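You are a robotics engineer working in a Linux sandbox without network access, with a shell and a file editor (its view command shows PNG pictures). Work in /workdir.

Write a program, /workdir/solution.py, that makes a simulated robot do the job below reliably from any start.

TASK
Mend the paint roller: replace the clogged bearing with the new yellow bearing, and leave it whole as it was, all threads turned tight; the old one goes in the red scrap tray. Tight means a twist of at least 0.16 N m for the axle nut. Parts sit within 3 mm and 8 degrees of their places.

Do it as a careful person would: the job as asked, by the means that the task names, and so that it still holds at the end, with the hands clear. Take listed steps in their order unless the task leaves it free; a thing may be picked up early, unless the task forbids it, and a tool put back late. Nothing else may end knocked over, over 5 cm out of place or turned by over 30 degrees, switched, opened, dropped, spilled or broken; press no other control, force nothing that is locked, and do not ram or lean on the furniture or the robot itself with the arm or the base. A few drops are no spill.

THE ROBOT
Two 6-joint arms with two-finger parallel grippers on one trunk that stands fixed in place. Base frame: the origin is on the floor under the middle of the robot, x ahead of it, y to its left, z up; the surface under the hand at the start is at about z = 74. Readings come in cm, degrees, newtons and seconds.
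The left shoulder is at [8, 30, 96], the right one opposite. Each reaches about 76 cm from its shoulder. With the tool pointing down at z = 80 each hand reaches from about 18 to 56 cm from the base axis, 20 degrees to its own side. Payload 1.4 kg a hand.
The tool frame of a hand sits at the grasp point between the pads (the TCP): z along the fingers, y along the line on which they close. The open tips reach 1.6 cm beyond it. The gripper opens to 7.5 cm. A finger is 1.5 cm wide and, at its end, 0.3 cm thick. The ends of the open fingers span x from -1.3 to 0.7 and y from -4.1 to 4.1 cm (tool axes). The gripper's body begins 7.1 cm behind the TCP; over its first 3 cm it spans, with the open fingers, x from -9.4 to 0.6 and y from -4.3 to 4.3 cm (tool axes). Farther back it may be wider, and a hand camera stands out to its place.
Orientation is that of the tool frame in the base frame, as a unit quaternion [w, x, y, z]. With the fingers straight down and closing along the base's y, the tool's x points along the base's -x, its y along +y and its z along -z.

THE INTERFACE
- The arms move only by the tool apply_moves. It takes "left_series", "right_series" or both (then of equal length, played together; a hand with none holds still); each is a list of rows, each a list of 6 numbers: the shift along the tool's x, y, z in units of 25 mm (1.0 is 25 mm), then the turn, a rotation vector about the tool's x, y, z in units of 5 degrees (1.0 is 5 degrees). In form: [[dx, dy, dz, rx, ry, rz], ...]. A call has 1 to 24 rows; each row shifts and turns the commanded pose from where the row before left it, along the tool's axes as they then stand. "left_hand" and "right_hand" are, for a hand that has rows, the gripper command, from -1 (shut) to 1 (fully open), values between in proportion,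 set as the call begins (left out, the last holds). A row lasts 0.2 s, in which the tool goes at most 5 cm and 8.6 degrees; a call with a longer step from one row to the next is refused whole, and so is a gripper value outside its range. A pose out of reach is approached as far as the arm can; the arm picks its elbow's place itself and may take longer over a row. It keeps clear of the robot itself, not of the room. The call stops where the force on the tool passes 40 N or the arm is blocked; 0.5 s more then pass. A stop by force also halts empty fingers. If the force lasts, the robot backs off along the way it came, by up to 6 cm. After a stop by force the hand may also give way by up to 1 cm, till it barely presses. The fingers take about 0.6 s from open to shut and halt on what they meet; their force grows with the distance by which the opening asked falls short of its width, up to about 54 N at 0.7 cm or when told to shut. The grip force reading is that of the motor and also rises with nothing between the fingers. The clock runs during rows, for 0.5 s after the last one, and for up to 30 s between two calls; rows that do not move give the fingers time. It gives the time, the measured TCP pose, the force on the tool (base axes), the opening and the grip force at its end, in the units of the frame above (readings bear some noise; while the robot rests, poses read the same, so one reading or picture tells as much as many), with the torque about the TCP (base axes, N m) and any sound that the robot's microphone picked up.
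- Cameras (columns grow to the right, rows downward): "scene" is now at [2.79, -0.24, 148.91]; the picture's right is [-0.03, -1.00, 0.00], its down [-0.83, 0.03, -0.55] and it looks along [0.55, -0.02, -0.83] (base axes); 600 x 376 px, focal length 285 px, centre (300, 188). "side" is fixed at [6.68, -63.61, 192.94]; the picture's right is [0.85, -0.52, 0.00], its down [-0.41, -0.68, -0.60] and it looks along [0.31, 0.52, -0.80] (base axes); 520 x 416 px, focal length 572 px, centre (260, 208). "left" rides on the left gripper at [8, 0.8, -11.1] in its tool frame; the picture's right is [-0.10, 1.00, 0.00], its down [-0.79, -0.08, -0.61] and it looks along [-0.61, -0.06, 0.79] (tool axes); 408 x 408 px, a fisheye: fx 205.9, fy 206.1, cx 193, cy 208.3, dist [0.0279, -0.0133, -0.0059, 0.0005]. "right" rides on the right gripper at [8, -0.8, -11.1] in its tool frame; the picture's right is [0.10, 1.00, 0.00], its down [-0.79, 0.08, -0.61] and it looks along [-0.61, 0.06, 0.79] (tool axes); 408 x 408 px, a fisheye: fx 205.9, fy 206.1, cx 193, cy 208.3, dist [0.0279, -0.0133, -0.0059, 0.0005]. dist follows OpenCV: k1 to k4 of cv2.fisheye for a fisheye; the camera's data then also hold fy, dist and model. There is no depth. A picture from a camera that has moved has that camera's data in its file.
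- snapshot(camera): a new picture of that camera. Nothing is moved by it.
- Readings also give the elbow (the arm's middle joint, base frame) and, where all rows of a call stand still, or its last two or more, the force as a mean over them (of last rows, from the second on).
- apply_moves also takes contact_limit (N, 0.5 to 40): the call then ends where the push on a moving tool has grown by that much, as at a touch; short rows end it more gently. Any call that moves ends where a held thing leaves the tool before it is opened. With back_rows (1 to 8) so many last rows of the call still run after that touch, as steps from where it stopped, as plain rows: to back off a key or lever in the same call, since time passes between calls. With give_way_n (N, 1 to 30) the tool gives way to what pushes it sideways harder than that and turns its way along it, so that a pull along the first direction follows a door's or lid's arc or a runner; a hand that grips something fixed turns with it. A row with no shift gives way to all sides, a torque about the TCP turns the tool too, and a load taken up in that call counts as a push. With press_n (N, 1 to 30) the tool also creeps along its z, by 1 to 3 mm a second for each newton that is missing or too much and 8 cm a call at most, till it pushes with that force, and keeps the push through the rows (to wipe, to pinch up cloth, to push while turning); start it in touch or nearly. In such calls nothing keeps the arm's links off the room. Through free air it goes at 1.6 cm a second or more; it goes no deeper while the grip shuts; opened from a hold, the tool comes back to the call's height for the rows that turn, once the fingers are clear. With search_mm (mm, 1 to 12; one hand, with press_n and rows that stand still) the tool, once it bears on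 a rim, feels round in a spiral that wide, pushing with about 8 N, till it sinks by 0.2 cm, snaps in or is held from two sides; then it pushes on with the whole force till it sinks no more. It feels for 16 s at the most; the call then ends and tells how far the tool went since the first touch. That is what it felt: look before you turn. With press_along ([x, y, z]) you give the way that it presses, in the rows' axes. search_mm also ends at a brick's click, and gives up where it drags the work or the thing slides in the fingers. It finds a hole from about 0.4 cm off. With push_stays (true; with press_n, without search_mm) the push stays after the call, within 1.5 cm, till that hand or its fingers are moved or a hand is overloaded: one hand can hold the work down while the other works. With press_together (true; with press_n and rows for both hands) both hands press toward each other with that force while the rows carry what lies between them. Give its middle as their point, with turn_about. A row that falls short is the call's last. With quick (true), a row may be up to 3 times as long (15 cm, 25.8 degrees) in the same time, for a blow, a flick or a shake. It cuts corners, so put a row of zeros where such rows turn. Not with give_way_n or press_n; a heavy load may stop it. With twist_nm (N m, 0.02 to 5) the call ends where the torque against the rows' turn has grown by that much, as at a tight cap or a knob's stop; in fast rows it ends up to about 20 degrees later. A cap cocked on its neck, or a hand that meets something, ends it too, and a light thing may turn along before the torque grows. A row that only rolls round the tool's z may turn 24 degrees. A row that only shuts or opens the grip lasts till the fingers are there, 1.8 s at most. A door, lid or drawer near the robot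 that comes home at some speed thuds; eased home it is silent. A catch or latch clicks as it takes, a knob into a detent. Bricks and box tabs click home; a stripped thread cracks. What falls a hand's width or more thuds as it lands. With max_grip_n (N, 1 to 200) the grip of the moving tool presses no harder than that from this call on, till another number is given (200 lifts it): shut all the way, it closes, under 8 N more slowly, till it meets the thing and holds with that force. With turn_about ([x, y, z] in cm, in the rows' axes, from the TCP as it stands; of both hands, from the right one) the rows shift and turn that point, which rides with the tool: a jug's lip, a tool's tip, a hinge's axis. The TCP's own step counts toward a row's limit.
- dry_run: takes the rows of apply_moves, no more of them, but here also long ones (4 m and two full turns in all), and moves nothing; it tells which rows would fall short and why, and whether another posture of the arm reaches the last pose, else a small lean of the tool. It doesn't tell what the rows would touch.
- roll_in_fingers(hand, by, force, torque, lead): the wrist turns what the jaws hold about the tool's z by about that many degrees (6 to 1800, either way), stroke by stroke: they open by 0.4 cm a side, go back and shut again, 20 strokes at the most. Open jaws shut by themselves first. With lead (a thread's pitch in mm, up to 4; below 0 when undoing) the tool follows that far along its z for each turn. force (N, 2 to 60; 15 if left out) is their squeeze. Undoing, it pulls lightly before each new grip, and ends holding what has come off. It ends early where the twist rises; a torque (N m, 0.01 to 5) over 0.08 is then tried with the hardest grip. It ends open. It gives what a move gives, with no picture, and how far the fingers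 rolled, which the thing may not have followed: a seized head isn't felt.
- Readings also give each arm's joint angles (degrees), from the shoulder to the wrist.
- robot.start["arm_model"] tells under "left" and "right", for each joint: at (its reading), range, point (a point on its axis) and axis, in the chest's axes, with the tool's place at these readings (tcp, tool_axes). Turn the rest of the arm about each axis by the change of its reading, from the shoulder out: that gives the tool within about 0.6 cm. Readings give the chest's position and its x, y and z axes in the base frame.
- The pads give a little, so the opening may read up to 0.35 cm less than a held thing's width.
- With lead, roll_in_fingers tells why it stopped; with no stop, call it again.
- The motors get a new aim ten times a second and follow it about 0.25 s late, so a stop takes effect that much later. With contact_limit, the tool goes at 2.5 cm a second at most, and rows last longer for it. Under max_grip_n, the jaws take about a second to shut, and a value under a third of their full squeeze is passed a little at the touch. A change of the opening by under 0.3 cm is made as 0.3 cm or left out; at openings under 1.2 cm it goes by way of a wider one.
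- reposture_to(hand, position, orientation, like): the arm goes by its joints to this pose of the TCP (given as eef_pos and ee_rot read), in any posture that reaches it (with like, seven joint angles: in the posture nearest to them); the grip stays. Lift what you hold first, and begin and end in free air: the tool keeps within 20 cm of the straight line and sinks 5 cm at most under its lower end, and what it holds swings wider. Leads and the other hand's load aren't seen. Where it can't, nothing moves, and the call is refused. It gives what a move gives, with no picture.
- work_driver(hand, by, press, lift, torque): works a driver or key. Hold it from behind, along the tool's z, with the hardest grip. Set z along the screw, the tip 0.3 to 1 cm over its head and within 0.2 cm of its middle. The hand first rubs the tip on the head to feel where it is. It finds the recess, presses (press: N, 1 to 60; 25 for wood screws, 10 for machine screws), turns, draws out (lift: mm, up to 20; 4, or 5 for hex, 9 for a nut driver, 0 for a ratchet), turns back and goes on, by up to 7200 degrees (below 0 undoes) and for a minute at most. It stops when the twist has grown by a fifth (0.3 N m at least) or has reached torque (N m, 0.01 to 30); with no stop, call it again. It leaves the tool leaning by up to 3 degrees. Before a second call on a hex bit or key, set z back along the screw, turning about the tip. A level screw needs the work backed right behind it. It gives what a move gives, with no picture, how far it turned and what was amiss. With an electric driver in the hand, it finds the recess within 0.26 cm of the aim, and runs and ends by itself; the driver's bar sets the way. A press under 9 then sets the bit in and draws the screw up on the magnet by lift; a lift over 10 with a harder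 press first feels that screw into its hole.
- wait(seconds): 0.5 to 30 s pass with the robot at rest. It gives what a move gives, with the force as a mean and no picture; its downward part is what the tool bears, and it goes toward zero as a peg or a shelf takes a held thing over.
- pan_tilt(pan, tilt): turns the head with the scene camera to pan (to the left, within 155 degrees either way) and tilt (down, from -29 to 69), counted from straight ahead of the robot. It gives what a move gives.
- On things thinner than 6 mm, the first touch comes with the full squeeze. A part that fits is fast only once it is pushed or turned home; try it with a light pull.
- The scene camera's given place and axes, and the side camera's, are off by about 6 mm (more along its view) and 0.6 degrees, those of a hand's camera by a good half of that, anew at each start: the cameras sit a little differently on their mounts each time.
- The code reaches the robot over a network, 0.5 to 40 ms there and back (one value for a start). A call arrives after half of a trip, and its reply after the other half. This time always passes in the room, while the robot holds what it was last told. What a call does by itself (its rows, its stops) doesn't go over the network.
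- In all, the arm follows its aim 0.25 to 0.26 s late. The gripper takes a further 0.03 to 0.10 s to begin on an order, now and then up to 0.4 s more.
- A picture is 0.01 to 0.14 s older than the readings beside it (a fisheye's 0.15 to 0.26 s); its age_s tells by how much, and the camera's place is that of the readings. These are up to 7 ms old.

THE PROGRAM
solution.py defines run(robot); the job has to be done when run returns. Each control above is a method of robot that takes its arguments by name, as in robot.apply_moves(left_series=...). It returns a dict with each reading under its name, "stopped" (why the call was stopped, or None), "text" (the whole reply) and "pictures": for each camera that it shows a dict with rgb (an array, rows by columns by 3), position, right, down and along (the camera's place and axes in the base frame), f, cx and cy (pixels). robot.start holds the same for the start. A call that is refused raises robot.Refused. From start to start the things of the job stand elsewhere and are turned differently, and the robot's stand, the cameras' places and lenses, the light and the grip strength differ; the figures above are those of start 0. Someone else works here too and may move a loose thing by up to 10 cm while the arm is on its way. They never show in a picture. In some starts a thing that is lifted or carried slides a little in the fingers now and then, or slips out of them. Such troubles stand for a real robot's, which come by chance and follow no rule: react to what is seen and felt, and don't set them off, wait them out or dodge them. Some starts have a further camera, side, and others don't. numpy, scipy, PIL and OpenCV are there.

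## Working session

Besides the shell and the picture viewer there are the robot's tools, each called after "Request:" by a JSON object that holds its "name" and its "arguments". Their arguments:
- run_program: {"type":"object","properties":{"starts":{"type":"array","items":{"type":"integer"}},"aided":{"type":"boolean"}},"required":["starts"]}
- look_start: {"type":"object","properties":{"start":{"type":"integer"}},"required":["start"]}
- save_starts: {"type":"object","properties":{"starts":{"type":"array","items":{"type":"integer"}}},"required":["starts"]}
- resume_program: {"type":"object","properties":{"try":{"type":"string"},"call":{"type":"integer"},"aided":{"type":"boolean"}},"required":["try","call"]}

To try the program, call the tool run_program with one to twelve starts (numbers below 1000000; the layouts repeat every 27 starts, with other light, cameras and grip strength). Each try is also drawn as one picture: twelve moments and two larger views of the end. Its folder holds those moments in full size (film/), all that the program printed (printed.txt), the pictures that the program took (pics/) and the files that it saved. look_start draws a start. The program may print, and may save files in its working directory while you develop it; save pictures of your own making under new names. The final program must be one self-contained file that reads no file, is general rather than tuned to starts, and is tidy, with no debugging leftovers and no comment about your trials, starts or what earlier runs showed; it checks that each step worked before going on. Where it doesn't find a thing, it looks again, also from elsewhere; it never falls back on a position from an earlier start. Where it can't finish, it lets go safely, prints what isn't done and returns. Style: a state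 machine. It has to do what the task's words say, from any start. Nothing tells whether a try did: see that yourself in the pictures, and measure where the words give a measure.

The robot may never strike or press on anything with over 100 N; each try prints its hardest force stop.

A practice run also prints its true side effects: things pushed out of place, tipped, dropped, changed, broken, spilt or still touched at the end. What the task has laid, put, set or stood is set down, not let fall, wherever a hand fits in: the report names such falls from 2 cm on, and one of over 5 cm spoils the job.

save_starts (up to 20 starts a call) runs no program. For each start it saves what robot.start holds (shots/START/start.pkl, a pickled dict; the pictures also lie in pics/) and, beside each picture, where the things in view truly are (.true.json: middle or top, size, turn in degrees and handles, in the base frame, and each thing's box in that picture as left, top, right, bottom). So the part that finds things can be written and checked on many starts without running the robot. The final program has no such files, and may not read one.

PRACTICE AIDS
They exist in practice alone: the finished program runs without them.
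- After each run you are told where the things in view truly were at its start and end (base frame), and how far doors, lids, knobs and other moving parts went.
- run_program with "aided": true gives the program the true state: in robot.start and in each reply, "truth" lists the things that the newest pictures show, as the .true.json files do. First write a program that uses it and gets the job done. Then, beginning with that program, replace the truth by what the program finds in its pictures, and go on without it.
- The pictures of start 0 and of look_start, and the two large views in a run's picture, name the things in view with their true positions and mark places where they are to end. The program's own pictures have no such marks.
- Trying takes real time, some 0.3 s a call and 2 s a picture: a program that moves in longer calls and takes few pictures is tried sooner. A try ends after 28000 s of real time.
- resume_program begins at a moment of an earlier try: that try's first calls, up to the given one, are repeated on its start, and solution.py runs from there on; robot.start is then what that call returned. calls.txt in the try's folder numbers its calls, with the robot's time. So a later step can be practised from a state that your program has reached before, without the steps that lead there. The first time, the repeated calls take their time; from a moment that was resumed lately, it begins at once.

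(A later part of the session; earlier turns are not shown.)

```bash
cd /workdir && cat src/a_geom.py src/d_arm.py
```

```text
from contextlib import suppress

import cv2
import numpy as np
from scipy.ndimage import map_coordinates
from scipy.spatial.transform import Rotation

UP = np.array([0.0, 0.0, 1.0])
FINGERS_DOWN = np.diag([-1.0, 1.0, -1.0])
REAL_JOINTS = [0, 1, 3, 4, 5, 6]


# ---------------------------------------------------------------- geometry

def unit(v):
    v = np.asarray(v, float)
    return v / np.maximum(np.linalg.norm(v, axis=-1, keepdims=True), 1e-12)


def turn(vector):
    """The matrix of a rotation vector in degrees."""
    return cv2.Rodrigues(np.radians(np.asarray(vector, float)))[0]


def turn_of(matrix):
    """The rotation vector, in degrees, of a matrix."""
    return np.degrees(Rotation.from_matrix(matrix).as_rotvec())


def angle_between(a, b):
    return float(np.degrees(np.arccos(np.clip(unit(a) @ unit(b), -1, 1))))


class Pose:
    """A place p and axes R; `a @ b` chains two poses, `a(points)` maps points."""

    def __init__(self, p=(0, 0, 0), R=np.eye(3)):
        self.p, self.R = np.array(p, float), np.array(R, float)

    def __matmul__(self, other):
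        return Pose(self(other.p), self.R @ other.R)

    def __call__(self, points):
        return np.asarray(points, float) @ self.R.T + self.p

    @property
    def inv(self):
        return Pose(-self.R.T @ self.p, self.R.T)

    def shifted(self, by):
        return Pose(self.p + by, self.R)

    def nudged(self, step):
        """Shifted by step[:3] and turned about its own place by step[3:], in the outer axes."""
        return Pose(self.p + step[:3], turn(step[3:]) @ self.R)

    def step_to(self, other):
        return np.r_[other.p - self.p, turn_of(other.R @ self.R.T)]


def upright(x, y, z, heading=0.0):
    return Pose((x, y, z), turn([0, 0, heading]))


def tool_axes(heading, lean=0.0):
    """Fingers down, the camera behind them as seen along `heading`; `lean` points them ahead."""
    return turn([0, 0, heading]) @ turn([0, -lean, 0]) @ FINGERS_DOWN


def wrapped(angle):
    return (angle + 180) % 360 - 180


def heading_of(tool):
    return np.degrees(np.arctan2(-tool.R[0, 1], tool.R[1, 1]))


def derivative(function, size, step=1e-2):
    """The Jacobian at zero of a function of `size` numbers, along a new last axis."""
    base = function(np.zeros(size))
    return np.stack([(function(e * step) - base) / step for e in np.eye(size)], -1)


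class Cylinder:
    """A solid about the z axis of a pose."""

    def __init__(self, pose, radius, low, high):
        self.pose, self.radius, self.low, self.high = pose, radius, low, high

    def distance(self, points):
        x, y, z = self.pose.inv(points).T
        return np.maximum(np.hypot(x, y) - self.radius, np.maximum(self.low - z, z - self.high))

    def hides(self, points, eye, depth=1.0):
        """Which lines of sight meet it, up to `depth` times the way to their points."""
        eye = self.pose.inv(eye)
        way = self.pose.inv(points) - eye
        ends = np.sort((np.array([self.low + 0.01, self.high - 0.01]) - eye[2]) / (way[:, 2:] + 1e-9), axis=1)
        first, last = np.maximum(ends[:, 0], 0), np.minimum(ends[:, 1], depth)
        nearest = np.clip(-(way[:, :2] @ eye[:2]) / ((way[:, :2] ** 2).sum(1) + 1e-9), first, last)
        return (first < last) & (np.linalg.norm(eye[:2] + way[:, :2] * nearest[:, None], axis=1) < self.radius - 0.01)


class Box:
    """A solid between two corners, along the axes of a pose."""

    def __init__(self, pose, low, high):
        self.pose, self.corners = pose, np.array([low, high], float)

    def distance(self, points):
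        points = self.pose.inv(points)
        return np.maximum(self.corners[0] - points, points - self.corners[1]).max(1)

    def hides(self, points, eye, depth=1.0):
        eye = self.pose.inv(eye)
        ends = np.sort((self.corners - eye)[:, None] / (self.pose.inv(points) - eye + 1e-9), axis=0)
        return np.maximum(ends[0].max(1), 0) < np.minimum(ends[1].min(1), depth)


class Kinematics:
    def __init__(self, start, side):
        model = start["arm_model"][side]
        chest = Pose(start["chest position"], np.array(start["chest axes"]).T)
        self.home = np.array(model["at"])[REAL_JOINTS]
        self.limits = np.array(model["range"])[REAL_JOINTS]
        self.points = chest(np.array(model["point"])[REAL_JOINTS])
        self.axes = unit(np.array(model["axis"])[REAL_JOINTS] @ chest.R.T)
        self.tool = chest @ Pose(model["tcp"], Rotation.from_matrix(np.array(model["tool_axes"]).T).as_matrix())

    def chain(self, q):
        """The tool's pose, and each joint's place and axis."""
        link, points, axes = Pose(), [], []
        for point, axis, angle in zip(self.points, self.axes, q - self.home):
            points.append(link(point))
            axes.append(link.R @ axis)
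            R = turn(axis * angle)
            link = link @ Pose(point - R @ point, R)
        return link @ self.tool, np.array(points), np.array(axes)

    def pose(self, q):
        return self.chain(q)[0]

    def solve(self, goal, seed):
        """The joint angles nearest to `seed` for a pose, and whether they get there."""
        q = np.array(seed, float)
        for _ in range(40):
            pose, points, axes = self.chain(q)
            error = pose.step_to(goal)
            if np.abs(error).max() < 2e-3:
                return q, True
            J = np.vstack([np.radians(np.cross(axes, pose.p - points)).T, axes.T])
            step = np.linalg.solve(J.T @ J + 1e-4 * np.eye(6), J.T @ error)
            q += step * min(1.0, 20 / np.abs(step).max())
            q[2] = max(q[2], 5.0)
        return q, False

    def margin(self, q):
        """Degrees left to the nearest joint limit or to a stretched elbow."""
        return min((q - self.limits[:, 0]).min(), (self.limits[:, 1] - q).min(), (q[2] - 20) / 2)


# ---------------------------------------------------------------- pictures

class View:
    """A picture with its lens and its camera's pose."""

    def __init__(self, picture):
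        self.rgb = np.asarray(picture["rgb"], np.float32)
        axes = np.array([picture["right"], picture["down"], picture["along"]]).T
        self.pose = Pose(picture["position"], Rotation.from_matrix(axes).as_matrix())
        self.focal = np.array([picture["f"], picture.get("fy", picture["f"])])
        self.centre = np.array([picture["cx"], picture["cy"]]) - 0.5
        self.fisheye = picture["dist"] if picture.get("model") == "fisheye" else None
        self.free = np.ones(self.rgb.shape[:2], bool)
        self.tints = None

    def bend(self, angle):
        k, a = self.fisheye, angle * angle
        return 1 + a * (k[0] + a * (k[1] + a * (k[2] + a * k[3])))

    def project(self, points, pose=None):
        pose = pose or self.pose
        X = (np.asarray(points, float) - pose.p) @ pose.R
        if self.fisheye is None:
            return X[..., :2] / np.maximum(X[..., 2:], 1e-3) * self.focal + self.centre
        r = np.hypot(X[..., 0], X[..., 1]) + 1e-12
        angle = np.minimum(np.arctan2(r, X[..., 2]), 1.5)
        return X[..., :2] * (angle * self.bend(angle) / r)[..., None] * self.focal + self.centre

    def rays(self, pixels):
        m = (np.asarray(pixels, float) - self.centre) / self.focal
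        if self.fisheye is None:
            return unit(np.concatenate([m, np.ones_like(m[..., :1])], -1)) @ self.pose.R.T
        bent = np.linalg.norm(m, axis=-1, keepdims=True) + 1e-12
        angle = bent
        for _ in range(6):
            angle = bent / self.bend(angle)
        return np.concatenate([m * np.sin(angle) / bent, np.cos(angle)], -1) @ self.pose.R.T

    def on_level(self, pixels, z):
        rays = self.rays(pixels)
        return self.pose.p + rays * (z - self.pose.p[2]) / np.minimum(rays[..., 2:], -1e-3)

    def look_up(self, image, pixels, outside=0):
        i = np.round(pixels).astype(int)
        h, w = image.shape[:2]
        inside = (i[..., 0] >= 0) & (i[..., 0] < w) & (i[..., 1] >= 0) & (i[..., 1] < h)
        values = image[np.clip(i[..., 1], 0, h - 1), np.clip(i[..., 0], 0, w - 1)]
        values[~inside] = outside
        return values

    def sees(self, points, solids, pose=None):
        pose = pose or self.pose
        seen = self.look_up(self.free, self.project(points, pose), False)
        for solid in solids:
            seen &= ~solid.hides(points, pose.p, 0.965)
        return seen

    def normals(self, points, tangents, outward, pose=None):
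        """The unit directions in the picture that cross edges outward."""
        pixels = self.project(points, pose)
        along = self.project(points + 0.01 * tangents, pose) - pixels
        normals = unit(np.c_[along[:, 1], -along[:, 0]])
        side = ((self.project(points + 0.01 * outward, pose) - pixels) * normals).sum(1)
        return normals * np.where(side < 0, -1, 1)[:, None]


def blur(image, sigma):
    return cv2.GaussianBlur(np.asarray(image, np.float32), (0, 0), sigma)


def sample(image, pixels):
    return map_coordinates(image, [pixels[..., 1], pixels[..., 0]], order=1, mode="nearest")


def line_points(a, b, count):
    a, b = np.array(a, float), np.array(b, float)
    return a + (b - a) * ((np.arange(count) + 0.5) / count)[:, None]


def steepest_drop(image, pixels, normals, reach, least):
    """How far along each normal the image falls most steeply, and where there is such an edge.

    In an image with several channels, the fall is from the colour inside to the colour outside.
    """
    t = np.arange(-reach - 1, reach + 1.01, 0.25)
    line = pixels[:, None] + normals[:, None] * t[None, :, None]
    beside = np.c_[-normals[:, 1], normals[:, 0]][:, None]
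    profile = np.stack([sum(sample(channel, line + beside * k) for k in (-1, 0, 1)) / 3
                        for channel in np.moveaxis(np.atleast_3d(image), 2, 0)], -1)
    way = unit(profile[:, 0] - profile[:, -1]) if image.ndim == 3 else np.ones((len(pixels), 1))
    drop = np.einsum("ptc,pc->pt", profile[:, :-6] - profile[:, 6:], way)
    k = np.clip(drop.argmax(1), 1, drop.shape[1] - 2)
    a, b, c = (drop[np.arange(len(k)), k + d] for d in (-1, 0, 1))
    peak = np.clip(0.5 * (a - c) / np.minimum(a - 2 * b + c, -1e-6), -1, 1)
    return t[3:-3][k] + 0.25 * peak, (b >= a) & (b >= c) & (b > least)


def fit_outline(view, outline, spread, inside, edges, least, weight, stages=((4, 1.5), (3, 0.8), (2, 0.4), (2, 0.3))):
    """Fits a model's outline to a picture, from a guess with the covariance `spread`.

    outline(step) gives what is in sight after a step from the guess: a function from steps to its pixels, and the
    normals. A random search on the image `inside`, high within the outline, comes first; then the `edges` refine it.
    Returns the step, the information on it, and the share of the outline that lies on an edge.
    """
    size = len(spread)
    prior, step = np.linalg.inv(spread), np.zeros(size)
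    pixels_at, normals = outline(step)
    if len(normals) < 20:
        return step, np.zeros((size, size)), 0.0
    if inside is not None:
        pixels, J, random = pixels_at(step)[::2], derivative(pixels_at, size)[::2], np.random.default_rng(0)
        for width, margin in ((1.3, 3), (0.4, 2), (0.15, 1.5)):
            trials = step + random.multivariate_normal(np.zeros(size), spread * width ** 2, 2000)
            moved, across = pixels + np.einsum("pij,tj->tpi", J, trials), margin * normals[::2]
            contrast = (view.look_up(inside, moved - across) - view.look_up(inside, moved + across)).mean(1)
            step = trials[(contrast - 0.004 * np.einsum("ti,ij,tj->t", trials, prior, trials)).argmax()]
    for reach, scale in stages:
        pixels_at, normals = outline(step)
        if len(normals) < 20:
            return step, np.zeros((size, size)), 0.0
        offsets, found = steepest_drop(edges, pixels_at(step), normals, reach, least)
        A = np.einsum("pi,pij->pj", normals, derivative(lambda d: pixels_at(step + d), size))[found]
        more, b = np.zeros(size), offsets[found]
        for _ in range(8):
            w = weight / (1 + ((b - A @ more) / scale) ** 2)
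            information = A.T @ (A * w[:, None])
            more = np.linalg.solve(information + prior, A.T @ (w * b) - prior @ step)
        step = step + more
    return step, information, (np.abs(b - A @ more) < 0.75).sum() / max(len(normals), 30)


# ---------------------------------------------------------------- an arm

SHELF = (-7.2, -42.5, 85.0), (16.2, 42.5, 89.5)        # what the arms stand on, in the base frame


class Trouble(Exception):
    """A step did not work; the state machine decides how to go on."""


class Stopped(Trouble):
    """The robot ended a move early."""


def fewest_steps(J, error, scatter=0.1):
    """The joint steps that best undo an error, given that each joint that moves adds its scatter."""
    best, least = np.zeros(6), np.inf
    for choice in range(1, 64):
        used = (choice >> np.arange(6)) & 1
        A = J * used
        step = np.linalg.solve(A.T @ A + np.eye(6), A.T @ error)
        cost = ((error - A @ step) ** 2).sum() + (A ** 2).sum(0) @ (scatter + 0.2 * abs(step)) ** 2
        if cost < least:
            best, least = step, cost
    return best


class Link:
    """The robot, with its newest readings."""

    def __init__(self, robot):
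        self.robot, self.reply = robot, robot.start

    def call(self, name, **arguments):
        try:
            reply = getattr(self.robot, name)(**arguments)
        except self.robot.Refused as refusal:
            raise Trouble(f"{name} was refused: {refusal}")
        if "left_eef_pos" in reply:
            self.reply = reply
        return reply

    def view(self, camera):
        return View(self.call("snapshot", camera=camera)["pictures"][camera])


class Arm:
    """Moves a hand to true poses in the work frame.

    A Kalman filter, fed by the hand camera's views of the board, learns how the readings differ from the truth.
    Its state: joint offsets, the joints' momentary play, the board's pose, the camera's mount, a momentary shift,
    and the place of the roller's base plate, which can creep on the board.
    """
    OFFSETS, PLAY, BOARD, MOUNT, SHIFT, PLATE = (slice(*s) for s in ((0, 6), (6, 12), (12, 18), (18, 24), (24, 27), (27, 30)))
    SPREAD = np.array([1.0, 1.2, 1.5, 2.5, 3.0, 2.0] + [0.2, 0.12, 0.15, 0.25, 0.25, 0.3]
                      + [0.9, 0.9, 0.5, 0.2, 0.2, 0.7] + [0.04] * 3 + [0.25] * 3 + [0.05] * 3 + [0.03, 0.03, 0.1])
    PASSING = np.r_[6:12, 24:27]
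    FRICTION = np.array([0.25, 0.85, 0.7, 0.6, 0.5, 0.5])      # about the degrees by which a joint trails its command

    def __init__(self, link, side):
        self.link, self.side = link, side
        self.kinematics = Kinematics(link.robot.start, side)
        self.home = self.command = self.aim = self.read_joints()
        self.sent = self.kinematics.pose(self.command)
        self.trail = np.array([-self.FRICTION, self.FRICTION])
        self.given_mounts = [self.read_pose().inv @ View(link.robot.start["pictures"][side]).pose]
        self.mount = self.given_mounts[0]
        self.board, self.opening = Pose(), 7.5
        self.forget()

    # -- readings

    def reading(self, name):
        return self.link.reply[f"{self.side}_{name}"]

    def read_pose(self):
        w, x, y, z = self.reading("ee_rot")
        return Pose(self.reading("eef_pos"), Rotation.from_quat([x, y, z, w]).as_matrix())

    def read_joints(self):
        """The joint angles, sharpened by the tool's place, which is read more finely."""
        q = np.array(self.reading("joint angles"))[REAL_JOINTS]
        pose, points, axes = self.kinematics.chain(q)
        J = np.vstack([np.radians(np.cross(axes, pose.p - points)).T * 8, axes.T])
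        error = pose.step_to(self.read_pose()) * [8, 8, 8, 1, 1, 1]
        return q + np.linalg.solve(J.T @ J + np.eye(6), J.T @ error)

    @property
    def width(self):
        return self.reading("width")

    @property
    def shoulder(self):
        return self.board.inv(self.kinematics.points[0])

    def body(self, board):
        """Solids, in the axes of `board`, round this arm's links and round the shelf that it stands on."""
        tool, joints, _ = self.kinematics.chain(self.read_joints())
        ends = board.inv(np.vstack([joints[0] - 3 * UP, joints[1:4], tool((-3, 0, -12)), tool((-1, 0, 1.6))]))
        solids = [Box(board.inv, *SHELF)]
        for a, b, radius in zip(ends, ends[1:], (5, 4, 4, 5, 7)):
            axes = turn(unit(np.cross(UP, b - a)) * angle_between(UP, b - a))
            solids.append(Cylinder(Pose(a, axes), radius, -2, np.linalg.norm(b - a) + 2))
        return solids

    # -- from readings to the truth and back

    def camera_at(self, q, state):
        flange = self.kinematics.pose(q + state[self.OFFSETS] + state[self.PLAY])
        tool = (self.board.nudged(state[self.BOARD]).inv @ flange).shifted(state[self.SHIFT])
        return tool @ self.mount.nudged(state[self.MOUNT])

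    def tool_at(self, q):
        return self.camera_at(q, self.state) @ self.true_mount.inv

    @property
    def true_mount(self):
        return self.mount.nudged(self.state[self.MOUNT])

    @property
    def pose(self):
        return self.tool_at(self.read_joints())

    @property
    def plate(self):
        x, y, heading = self.state[self.PLATE]
        return upright(x, y, 0, heading)

    def joints_for(self, pose, seed=None):
        """The joint readings at which the tool truly has that pose, and the margin there (negative: out of reach)."""
        error = self.state[self.OFFSETS] + self.state[self.PLAY]
        goal = self.board.nudged(self.state[self.BOARD]) @ pose.shifted(-self.state[self.SHIFT])
        q, reached = self.kinematics.solve(goal, (self.aim if seed is None else seed) + error)
        return q - error, self.kinematics.margin(q - error) if reached else -90.0

    # -- looking

    def forget(self):
        self.state, self.covariance = np.zeros(30), np.diag(self.SPREAD ** 2)
        self.seen_from = self.command

    def calibrate_mount(self):
        mount, share = fit_mount(self.link.view(self.side), self.given_mounts[0], self.width)
        if share > 0.6:
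            self.mount = mount
        return share > 0.6

    def take_view(self, solids):
        """Takes a picture, corrects the filter by it, and returns it with the camera's pose in the work frame."""
        self.link.call("wait", seconds=0.5)
        view = self.link.view(self.side)
        self.given_mounts.append(self.read_pose().inv @ view.pose)
        first = self.given_mounts[0]
        given = first.nudged(np.median([first.step_to(m) for m in self.given_mounts[:25]], axis=0))
        q = self.kinematics.solve(view.pose @ given.inv, self.read_joints())[0]
        self.age(q)
        guess, plate = self.camera_at(q, self.state), self.state[self.PLATE]

        def seen(state):
            return np.r_[guess.step_to(self.camera_at(q, state)), state[self.PLATE] - plate]

        H = derivative(lambda d: seen(self.state + d), 30)
        spread = H @ self.covariance @ H.T
        view.free = hand_mask(view, self.true_mount, self.width)
        step, information, view.agreement = fit_camera(view, guess, plate, spread, solids)
        if view.agreement > 0.5:
            gain = self.covariance @ H.T @ np.linalg.inv(spread)
            after = np.linalg.inv(np.linalg.inv(spread) + information)
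            self.covariance = self.covariance - gain @ (spread - after) @ gain.T
            for _ in range(2):
                self.state = self.state + gain @ (step - seen(self.state))
        view.pose = self.camera_at(q, self.state)
        view.tool = view.pose @ self.true_mount.inv
        return view

    def age(self, q):
        """Forgets the play the more, the farther the arm has gone since the last picture."""
        keep, noise = np.ones(30), np.zeros(30)
        keep[self.PASSING] = 0.9 * np.exp(-np.abs(q - self.seen_from).max() / 20)
        noise[self.PLATE] = 1.0
        self.seen_from = q
        self.state = self.state * keep
        self.covariance = self.covariance * np.outer(keep, keep) + np.diag((1 - keep ** 2 + noise ** 2) * self.SPREAD ** 2)

    # -- moving

    def play(self, commands, rest=0, **options):
        """Sends joint-space commands as rows, then `rest` rows that stand still.

        The robot takes rows to 0.1 mm and 0.01 degrees, so they are rounded here, where the rounding can be made up for.
        """
        commands = list(commands)
        commands += [commands[-1] if commands else self.command] * rest
        commands = self.in_rows(commands)
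        for first in range(0, len(commands), 24):
            rows, sent = [], self.sent
            for q in commands[first:first + 24]:
                step = sent.inv @ self.kinematics.pose(q)
                shift, rotation = step.p.round(2), turn_of(step.R).round(2)
                rows.append([*(shift / 2.5).tolist(), *(rotation / 5).tolist()])
                sent = sent @ Pose(shift, turn(rotation))
            reply = self.link.call("apply_moves", **{f"{self.side}_series": rows}, **options)
            self.command, self.sent = q, sent
            if reply["stopped"]:
                self.command = self.aim = self.read_joints()
                self.sent = self.kinematics.pose(self.command)
                raise Stopped(f"the {self.side} arm was stopped: {reply['stopped']}")

    def in_rows(self, commands):
        """The commands, with those split that ask more than a row can do."""
        rows, last = [], self.command
        for q in commands:
            step = self.kinematics.pose(last).step_to(self.kinematics.pose(q))
            count = int(max(np.linalg.norm(step[:3]) / 4.8, np.linalg.norm(step[3:]) / 8.45)) + 1
            rows += list(np.linspace(last, q, count + 1)[1:])
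            last = q
        return rows

    def trail_range(self, share):
        """That share of the range within which the joints trail their commands."""
        middle, half = self.trail.mean(0), (self.trail[1] - self.trail[0]) / 2
        return middle - share * half, middle + share * half

    def learn_trail(self, last_way):
        """Notes how far the joints that have just gone some way through free air trail their commands."""
        moved = np.array([last_way < -1.0, last_way > 1.0])
        self.trail += 0.25 * moved * (self.command - self.read_joints() - self.trail)
        self.trail[1] = np.maximum(self.trail[1], self.trail[0] + 0.5 * self.FRICTION)

    def follow(self, path, rest=1, **options):
        """Goes through joint readings, one a row, leading each joint by most of its friction."""
        lead, commands = self.command - self.aim, []
        for q in path:
            lead = np.clip(lead + 3 * (q - self.aim), *self.trail_range(0.85))
            commands.append(q + lead)
            self.aim = q
        self.play(commands, rest, **options)

    def move(self, *poses, speed=2.0, rest=1, **options):
        """Goes through true poses along straight lines, by `speed` cm a row at the most."""
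        here, path = self.tool_at(self.aim), [self.aim]
        for pose in poses:
            way = here.step_to(pose)
            count = int(max(np.linalg.norm(way[:3]) / speed, np.linalg.norm(way[3:]) / min(8.0, 3 * speed))) + 1
            for k in range(1, count + 1):
                q, margin = self.joints_for(here.nudged(way * k / count), path[-1])
                if margin < 0:
                    raise Trouble(f"a pose is out of the {self.side} arm's reach")
                path.append(q)
            here = pose
        self.follow(path[1:], rest, **options)

    def settle(self, pose, within=0.05, height=0.1, tip=Pose(), tries=12):
        """Brings the tool, or a `tip` that rides on it, to a pose by the readings; returns the error that is left.

        The joints stick and slip, so they are nudged by short pulses from the middle of their friction's range.
        """
        scale = 1 / np.array([within, within, height] + [0.7 + 4 * within] * 3)
        middle, half = self.trail.mean(0), (self.trail[1] - self.trail[0]) / 2
        boost = np.ones(6)
        for _ in range(tries):
            q = self.read_joints()
            here = self.tool_at(q) @ tip
            error = here.step_to(pose) * scale
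            if max(np.hypot(*error[:2]), abs(error[2]), np.linalg.norm(error[3:])) < 1:
                break
            step = fewest_steps(derivative(lambda d: here.step_to(self.tool_at(q + d) @ tip) * scale, 6), error)
            far = abs(step) > 0.5
            pulse = np.sign(step) * half * boost + np.where(far, 1.0, 2.3) * step
            rows = [far * pulse] * (2 * far.any()) + [pulse, far * step]
            self.play([q + middle + row for row in rows])
            stuck = (self.read_joints() - q) * np.sign(step) < 0.3 * abs(step)
            boost = np.where(stuck, np.minimum(boost + 0.25, 2.0), 1.0)
        self.aim = self.read_joints()
        return (self.pose @ tip).step_to(pose)

    def set_opening(self, width, **options):
        self.opening = width
        self.play([], 3, **{f"{self.side}_hand": float(np.clip(width / 3.75 - 1, -1, 1))}, **options)
```

```bash
cd /workdir && cat src/e_hand.py
```

```text
# ---------------------------------------------------------------- a hand at the bench

def hand_balls(width):
    """Centres in the tool frame, and radii, of balls that cover the gripper, the wrist and the camera."""
    balls = []
    for z in np.arange(1.4, -6.3, -0.95):
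        back, thick = min(0.0, 1.03 * z - 1.4), 0.3 * (2.2 - z)
        for x in np.linspace(0.7 - thick / 2, back + thick / 2, int(2 + (0.7 - back) / (thick + 0.5))):
            balls += [(x, side * (width + thick) / 2, z, thick / 2 + 0.15) for side in (-1, 1)]
    balls += [(x, y, -8.6, 1.7) for x in np.linspace(-8, -0.9, 4) for y in np.linspace(-3, 3, 5)]
    balls += [(-4.4, 0, z, 3.6) for z in (-12, -15, -18, -21, -24)] + [(-8.4, 0, -16.6, 4)]
    balls += [(x, 0, -13.2, 1.5) for x in (1, 3, 5)] + [(8.4, 0, -12.2, 3.0)]
    balls = np.array(balls)
    return balls[:, :3], balls[:, 3]


class Bench:
    """What stands where; `stack` lists the parts on the axle from below."""

    def __init__(self):
        self.parts = self.clogged, self.new, self.sleeve, self.end_bearing, self.nut = roller_parts()
        self.stack = [self.clogged, self.sleeve, self.end_bearing, self.nut]
        self.mended = [self.new, self.sleeve, self.end_bearing, self.nut]
        for part in self.stack:
            part.pose = upright(0, 0, part.seat)
        self.tray, self.in_tray = None, False


class Hand(Arm):
    """An arm that knows the bench: it keeps clear of things, and takes and sets down parts."""
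    ROW_WEIGHTS = np.array([1.0, 1.0, 0.7, 0.45, 0.4, 0.4])     # bounds on the tool's way, in cm for a joint's degree

    def __init__(self, link, side, bench):
        super().__init__(link, side)
        self.bench, self.held, self.grip = bench, None, None
        self.calibrated, self.resting = False, None

    def solids(self, *but):
        """What stands on the bench, the axle first, and the arm's own foot."""
        solids = frame_solids(self.plate) + self.body(self.board)[:2]
        for part in self.bench.parts:
            if part.pose and part not in but:
                solids += part.solids()
        if self.bench.tray and self.bench.tray not in but:
            solids += tray_walls(self.bench.tray)
        return solids

    def floor(self, points, margin=0.0):
        """The height of the table, the board or the base plate under points, or within a margin of them."""
        on_board, on_plate = inset(BOARD, points) > -margin, inset(PLATE, self.plate.inv(points)) > -margin
        return np.where(on_plate, PLATE_TOP, np.where(on_board, 0.0, TABLE_TOP))

    # -- planning

    def distance(self, points):
        """The level distance from the shoulder to points."""
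        return np.linalg.norm((points - self.shoulder)[..., :2], axis=-1)

    def from_axle(self, pose):
        return np.linalg.norm((pose.p - self.plate.p)[:2])

    def outward(self, point):
        """The heading from the shoulder to a point."""
        x, y, _ = point - self.shoulder
        return np.degrees(np.arctan2(y, x))

    def reach(self, pose):
        """As joints_for, whatever the arm's posture is now."""
        outward = self.outward(pose.p)
        swing, roll = wrapped(outward - self.outward(self.tool_at(self.home).p)), wrapped(heading_of(pose) - outward)
        first, last = np.sign(self.kinematics.axes[[0, 5], 2])
        return self.joints_for(pose, np.array([self.home[0] + first * swing, 35, 80, 45, 90, last * roll]))

    def clearance(self, poses, width, solids, load=None):
        """The least room that the hand, and the part in it, have at each of the poses."""
        centres, radii = hand_balls(width)
        if load is not None:
            disc = np.vstack([circle(14) * (load.radius - 0.5), circle(6) * (load.radius - 0.5) / 2, np.zeros(3)])
            rims = np.vstack([disc + z * UP for z in np.linspace(0.5, load.height - 0.5, int(load.height) + 1)])
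            centres, radii = np.vstack([centres, self.grip(rims)]), np.r_[radii, np.full(len(rims), 0.6)]
        points = np.vstack([pose(centres) for pose in poses])
        limits = [BOARD[1] - points[:, 0], 4 * (points[:, 2] - self.floor(points, 0.5))]
        room = np.min([solid.distance(points) for solid in solids] + limits, axis=0)
        return (room.reshape(len(poses), -1) - radii).min(1)

    def best_lean(self, part, leans):
        """The first lean, of those given, with which the hand gets well at a part, and its score."""
        scores = [min(self.plan_grasp(part, lean)[1], 0.85) for lean in leans]
        return leans[np.argmax(scores)], max(scores)

    def span(self, grip):
        """How far from its shoulder the hand gets well at a part on the board with that grip."""
        near, far, way = 30.0, 64.0, unit(-self.shoulder[:2])
        while far - near > 0.5:
            middle = (near + far) / 2
            place = np.r_[self.shoulder[:2] + middle * way, 2.5]
            fine = any(self.reach(upright(*place, self.outward(place) + roll) @ grip.inv)[1] > 8 for roll in (0, 105, -105))
            near, far = (middle, far) if fine else (near, middle)
        return near

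    def best_heading(self, place, grip, rise, width, solids):
        """The heading at which a part with that grip is best reached at a place and above it, and a score (usable from 0)."""
        best = (None, -9.0)
        for roll in range(-110, 111, 10):
            heading = self.outward(place) + roll
            tool = upright(*place, heading) @ grip.inv
            margin = self.reach(tool.shifted(rise * UP))[1]
            if margin > 2:
                margin = min(margin, self.reach(tool)[1])
                room = self.clearance([tool.shifted(z * UP) for z in np.linspace(0, rise, 4)], width, solids).min()
                score = min((margin - 2) / 13, (room - 0.5) / 2, 1.0) * (1 - abs(roll) / 1000)
                if score > best[1]:
                    best = (heading, score)
        return best

    def raised(self, pose, z):
        """The joint readings for a pose raised to a height, drawn in or out and leant as far as the reach asks, or None."""
        heading = turn([0, 0, self.outward(pose.p)])
        for k in (*range(12), -2, -4, -6):
            q, margin = self.reach(pose.nudged(np.r_[heading @ (-k, 0, z - pose.p[2]), heading @ (0, -2 * k, 0)]))
            if margin > 2:
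                return q

    def travel(self, goal):
        """Goes to a pose through free air, as low as is safe."""
        here, (end, margin) = self.tool_at(self.aim), self.reach(goal)
        if margin < 0:
            raise Trouble(f"a pose is out of the {self.side} arm's reach")
        solids, best, way = self.solids(self.held), -0.8, None
        up, down = [self.aim], [end]
        for z in range(0, 37, 3):
            up += [self.raised(here, z)] if z > here.p[2] + 0.5 else []
            down += [self.raised(goal, z)] if z > goal.p[2] + 0.5 else []
            if up[-1] is None or down[-1] is None:
                break
            path = up[:1]
            for q in up[1:] + down[::-1]:
                path += list(np.linspace(path[-1], q, int(abs(q - path[-1]) @ self.ROW_WEIGHTS / 3) + 2)[1:])
            fine = np.vstack([np.linspace(a, b, 2, endpoint=False) for a, b in zip(path, path[1:])] + [end])
            room = self.clearance([self.tool_at(q) for q in fine], self.width, solids, self.held)
            gone = np.r_[0, np.cumsum(abs(np.diff(fine, axis=0)) @ self.ROW_WEIGHTS)]
            needed = np.minimum(np.minimum(room[0] + gone / 12, room[-1] + (gone[-1] - gone) / 12) - 0.25, 2.0)
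            if (room - needed).min() > best + 0.1:
                best, way = (room - needed).min(), path
            if best > 0:
                break
        if way is None:
            raise Trouble(f"the {self.side} hand finds no free way")
        self.follow(way[1:])
        self.learn_trail(way[-1] - way[max(-3, -len(way))])

    def stand_by(self):
        """Lifts the hand from where it starts, and swings it out to its own side."""
        if self.resting is not None:
            return self.park()
        self.move(self.pose.shifted([-2, 0, 9]))
        way = self.kinematics.points[0, 1] * self.kinematics.axes[0, 2]
        out = np.sign(self.kinematics.points[0, 1]) * self.outward(self.pose.p)
        self.resting = self.aim + np.eye(6)[0] * np.sign(way) * max(35 - out, 0)
        self.follow(np.linspace(self.aim, self.resting, 9)[1:])

    def park(self):
        if abs(self.aim - self.resting).max() > 1:
            self.travel(self.tool_at(self.resting))

    def overlook(self, point, roll=0.0, lean=15.0):
        """Takes a picture from above a point, or from as near to that as the arm gets."""
        outward = turn([0, 0, self.outward(point)])
        beyond = max(self.distance(point) - 38, 0)
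        place = np.r_[point[:2], AXLE_TOP + 6] - outward @ (beyond + 2, 0, 0)
        self.travel(Pose(place, outward @ turn([0, -lean, 0]) @ tool_axes(roll)))
        return self.look()

    def calibrate(self, point):
        """Learns from views of the board how the hand and its camera truly lie."""
        for _ in range(3):
            self.forget()
            self.set_opening(7.5)
            views = [self.overlook(point)]
            if self.calibrate_mount():
                self.forget()
                views += [self.overlook(point, roll) for roll in (0, 50, -50, 0)]
                self.calibrated = min(view.agreement for view in views[-2:]) > 0.55
                if self.calibrated:
                    return
            point = point - 6 * unit(point - (9, -26, 0))
        raise Trouble(f"the {self.side} hand's camera does not make out the board")

    # -- seeing parts

    def look(self):
        if self.held:
            self.held.pose = self.pose @ self.grip
        return self.take_view(self.solids())

    def measure(self, part, view, spread=0.3):
        """Finds a standing part near where it was, or near the axle if it is on it; tells whether it is there."""
        guess = part.pose
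        if part in self.bench.stack:
            guess, spread = upright(*self.plate.p[:2], guess.p[2]), 0.13
        pose, agreement, colour = part.fit(view, guess, (spread, spread, 0.04, 0.3, 0.3), self.solids(part))
        found = agreement > 0.45 and colour > 0.35
        part.pose = upright(*pose.p[:2], guess.p[2]) if found else guess
        return found

    def spot(self, part, view):
        """Looks for a lost part all over a picture; returns the best pose, if there is one."""
        solids, best, found = self.solids(part), 0.6, None
        for place in part.likely_places(view, solids):
            guess = upright(*place[:2], self.floor(place))
            pose, agreement, colour = part.fit(view, guess, (0.5, 0.5, 0.04, 0.3, 0.3), solids)
            if min(agreement, colour) > best:
                best, found = min(agreement, colour), upright(*pose.p[:2], guess.p[2])
        return found

    def held_pose(self):
        """Looks where the held part is, and how it lies in the fingers, in which it may have slid."""
        view, part = self.look(), self.held
        if not self.grips(part):
            raise Trouble(f"the {part.name} has slipped out of the fingers")
        guess, solids, sway = view.tool @ self.grip, self.solids(part), 1.0 if part.wall else 0.3
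        pose, agreement, colour = part.fit(view, guess, (0.1, 0.04, 0.05, sway, 0.7), solids, part.pinch)
        if agreement < 0.65 or np.linalg.norm(pose.p - guess.p) > 0.15:
            slid = part.fit(view, guess, (0.3, 0.05, 0.3, 2 * sway, 4.0), solids, part.pinch)
            if slid[1] > agreement + 0.12:
                pose, agreement, colour = slid
        if agreement > 0.45 and colour > 0.35:
            self.grip = view.tool.inv @ pose
        part.pose = view.tool @ self.grip
        return part.pose

    # -- taking and setting down

    def rise_for(self, part):
        """How far the hand has to rise from its grasp till the fingertips are above the part, and above the axle."""
        top = AXLE_TOP - part.pose.p[2] if part in self.bench.stack else part.height
        return max(top, part.height) - part.pinch + 2.0

    def plan_axle(self, part, grip):
        """As best_heading, for the way between a part's seat and above the axle."""
        beside = self.solids(part, *self.bench.stack)[1:]
        return self.best_heading(np.r_[self.plate.p[:2], part.seat], grip, ABOVE_AXLE - part.seat, part.opening, beside)

    def plan_grasp(self, part, lean=None):
        if part in self.bench.stack:
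            return self.plan_axle(part, part.grip(lean))
        return self.best_heading(part.pose.p, part.grip(lean), self.rise_for(part), part.opening, self.solids(part))

    def plan_release(self, part, place, grip):
        return self.best_heading(place, grip, 2.5, part.opening, self.solids(part))

    def hover_over(self, part, lean=None):
        """Brings the open fingers above a part, wherever it has got to; returns the heading."""
        for _ in range(5):
            heading, score = self.plan_grasp(part, lean)
            if score < 0:
                raise Trouble(f"the {self.side} hand cannot get at the {part.name}")
            expected = part.pose.p
            self.set_opening(part.opening)
            self.travel(upright(*expected + self.rise_for(part) * UP, heading) @ part.grip(lean).inv)
            if not self.measure(part, self.look()) and part not in self.bench.stack:
                break
            if np.linalg.norm(part.pose.p - expected) < 1.0:
                return heading
        raise Trouble(f"the {part.name} is not where it was")

    def approach(self, part, lean=None, higher=0.0):
        """Brings the open fingers round a part; tells whether they got down that far."""
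        def grasp(above=0.0):
            return upright(*part.pose.p + (higher + above) * UP, heading) @ part.grip(lean).inv

        heading, ready = self.hover_over(part, lean), 1.6 if part.wall else 0.7
        self.move(grasp(self.rise_for(part)), speed=0.4, rest=0)
        self.move(grasp(ready), speed=0.8)
        if not self.measure(part, self.look(), 0.15) and part not in self.bench.stack:
            raise Trouble(f"the {part.name} is not between the fingers")
        if part.wall:
            self.settle(grasp(ready), 0.08, 0.3)
        self.move(grasp(0.1), speed=0.2)
        return self.settle(grasp(), 0.12, 0.08, tries=8)[2] > -0.3

    def grips(self, part):
        return self.opening == 0 and abs(self.width - part.width) < 0.4

    def shut(self, force):
        """Shuts the fingers; a part that shifts between them may stop that early."""
        with suppress(Stopped):
            self.set_opening(0, max_grip_n=force)
        self.play([], 1, **{f"{self.side}_hand": -1.0})

    def hold(self, part):
        """Notes how a standing part lies in the fingers that have shut on it."""
        view, sway = self.look(), 2.0 if part.wall else 0.3
        part.pose = upright(*part.pose.p, heading_of(view.tool))
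        pose = part.fit(view, part.pose, (0.13, 0.13, 0.04, sway, sway), self.solids(part), part.height / 2)[0]
        self.held, self.grip = part, view.tool.inv @ pose

    def take(self, part, lean=None, higher=0.0):
        """Grasps a part; where the fingers meet something wider or narrower, they try higher or lower."""
        for _ in range(4):
            if self.approach(part, lean, higher):
                self.shut(20)
                if not self.grips(part):
                    higher += 0.2 * np.sign(self.width - part.width)
                else:
                    self.hold(part)
                    ahead, _, above = (self.grip.inv @ part.grip(lean))((0, 0, part.pinch)) - (part.pinch + higher) * UP
                    if abs(ahead) < 0.5 and abs(above) < 0.4:
                        return
            self.let_go(part, part.pose)
        raise Trouble(f"the fingers get no good hold of the {part.name}")

    def carry(self, pose, speed=0.6):
        self.move(pose @ self.grip.inv, speed=speed)

    def align(self, pose, within=0.06, looks=4):
        """Brings the held part to a pose by sight."""
        for _ in range(looks):
            self.settle(pose, 0.8 * within, 0.1 + within / 2, self.grip)
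            error = self.held_pose().step_to(pose)
            if np.hypot(*error[:2]) < within and abs(error[2]) < 0.15 + within and np.hypot(*error[3:5]) < 1.0 + 4 * within:
                break

    def tap(self, pose, depth):
        """Lowers the held part from just above a pose to below it; returns the height that it gets to.

        Only the shoulder moves, so that the other joints keep the aim by their friction.
        """
        q = self.joints_for(pose @ self.grip.inv)[0]
        down = np.eye(6)[1] / (pose.p[2] - (self.tool_at(q + np.eye(6)[1]) @ self.grip).p[2])
        above = self.tool_at(q - 0.3 * down) @ self.grip
        self.carry(above.shifted(0.1 * UP), 0.3)
        self.align(above, 0.06, 3)
        q = self.read_joints()
        way = (self.pose @ self.grip).p[2] - pose.p[2] + depth
        self.follow([q + d * down for d in np.linspace(0, way, 7)[1:]])
        felt = (self.pose @ self.grip).p[2]
        return max(felt, self.held_pose().p[2])

    def let_go(self, part, place):
        """Opens where the part stands, and rises clear of it."""
        tool = self.pose
        part.pose, self.held = upright(*place.p), None
        self.set_opening(part.opening)
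        self.move(tool.shifted(self.rise_for(part) * UP), speed=0.8)

    def pick_up(self, part, lean=None):
        self.take(part, lean)
        self.carry(upright(*part.pose.p + 2.5 * UP, heading_of(self.pose)))
        self.held_pose()

    def bring_over(self, place):
        """Carries the held part to just above a place; returns its pose on that place."""
        heading, score = self.plan_release(self.held, place, self.grip)
        if score < 0:
            raise Trouble(f"the {self.side} hand cannot set the {self.held.name} down there")
        self.travel(upright(*place + 2.5 * UP, heading) @ self.grip.inv)
        return upright(*place, heading)

    def set_down(self, place, within=0.4):
        """Stands the held part on a place."""
        part, goal = self.held, self.bring_over(place)
        self.held_pose()
        self.carry(goal.shifted(0.7 * UP))
        self.settle(goal.shifted(0.6 * UP), within, 0.3, self.grip)
        self.carry(goal.shifted(-0.25 * UP), 0.25)
        self.let_go(part, upright(*self.held_pose().p[:2], place[2]))
        if not self.measure(part, self.look()):
            raise Trouble(f"the {part.name} does not stand where it was set down")

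    def lower_and_open(self):
        """The last resort: lowers a held part where it is, till it touches something, and lets go."""
        if self.held:
            pose = self.pose @ self.grip
            with suppress(Stopped):
                self.move(self.pose.shifted((self.floor(pose.p) - pose.p[2]) * UP), speed=0.4, contact_limit=6)
            self.let_go(self.held, self.pose @ self.grip)
```

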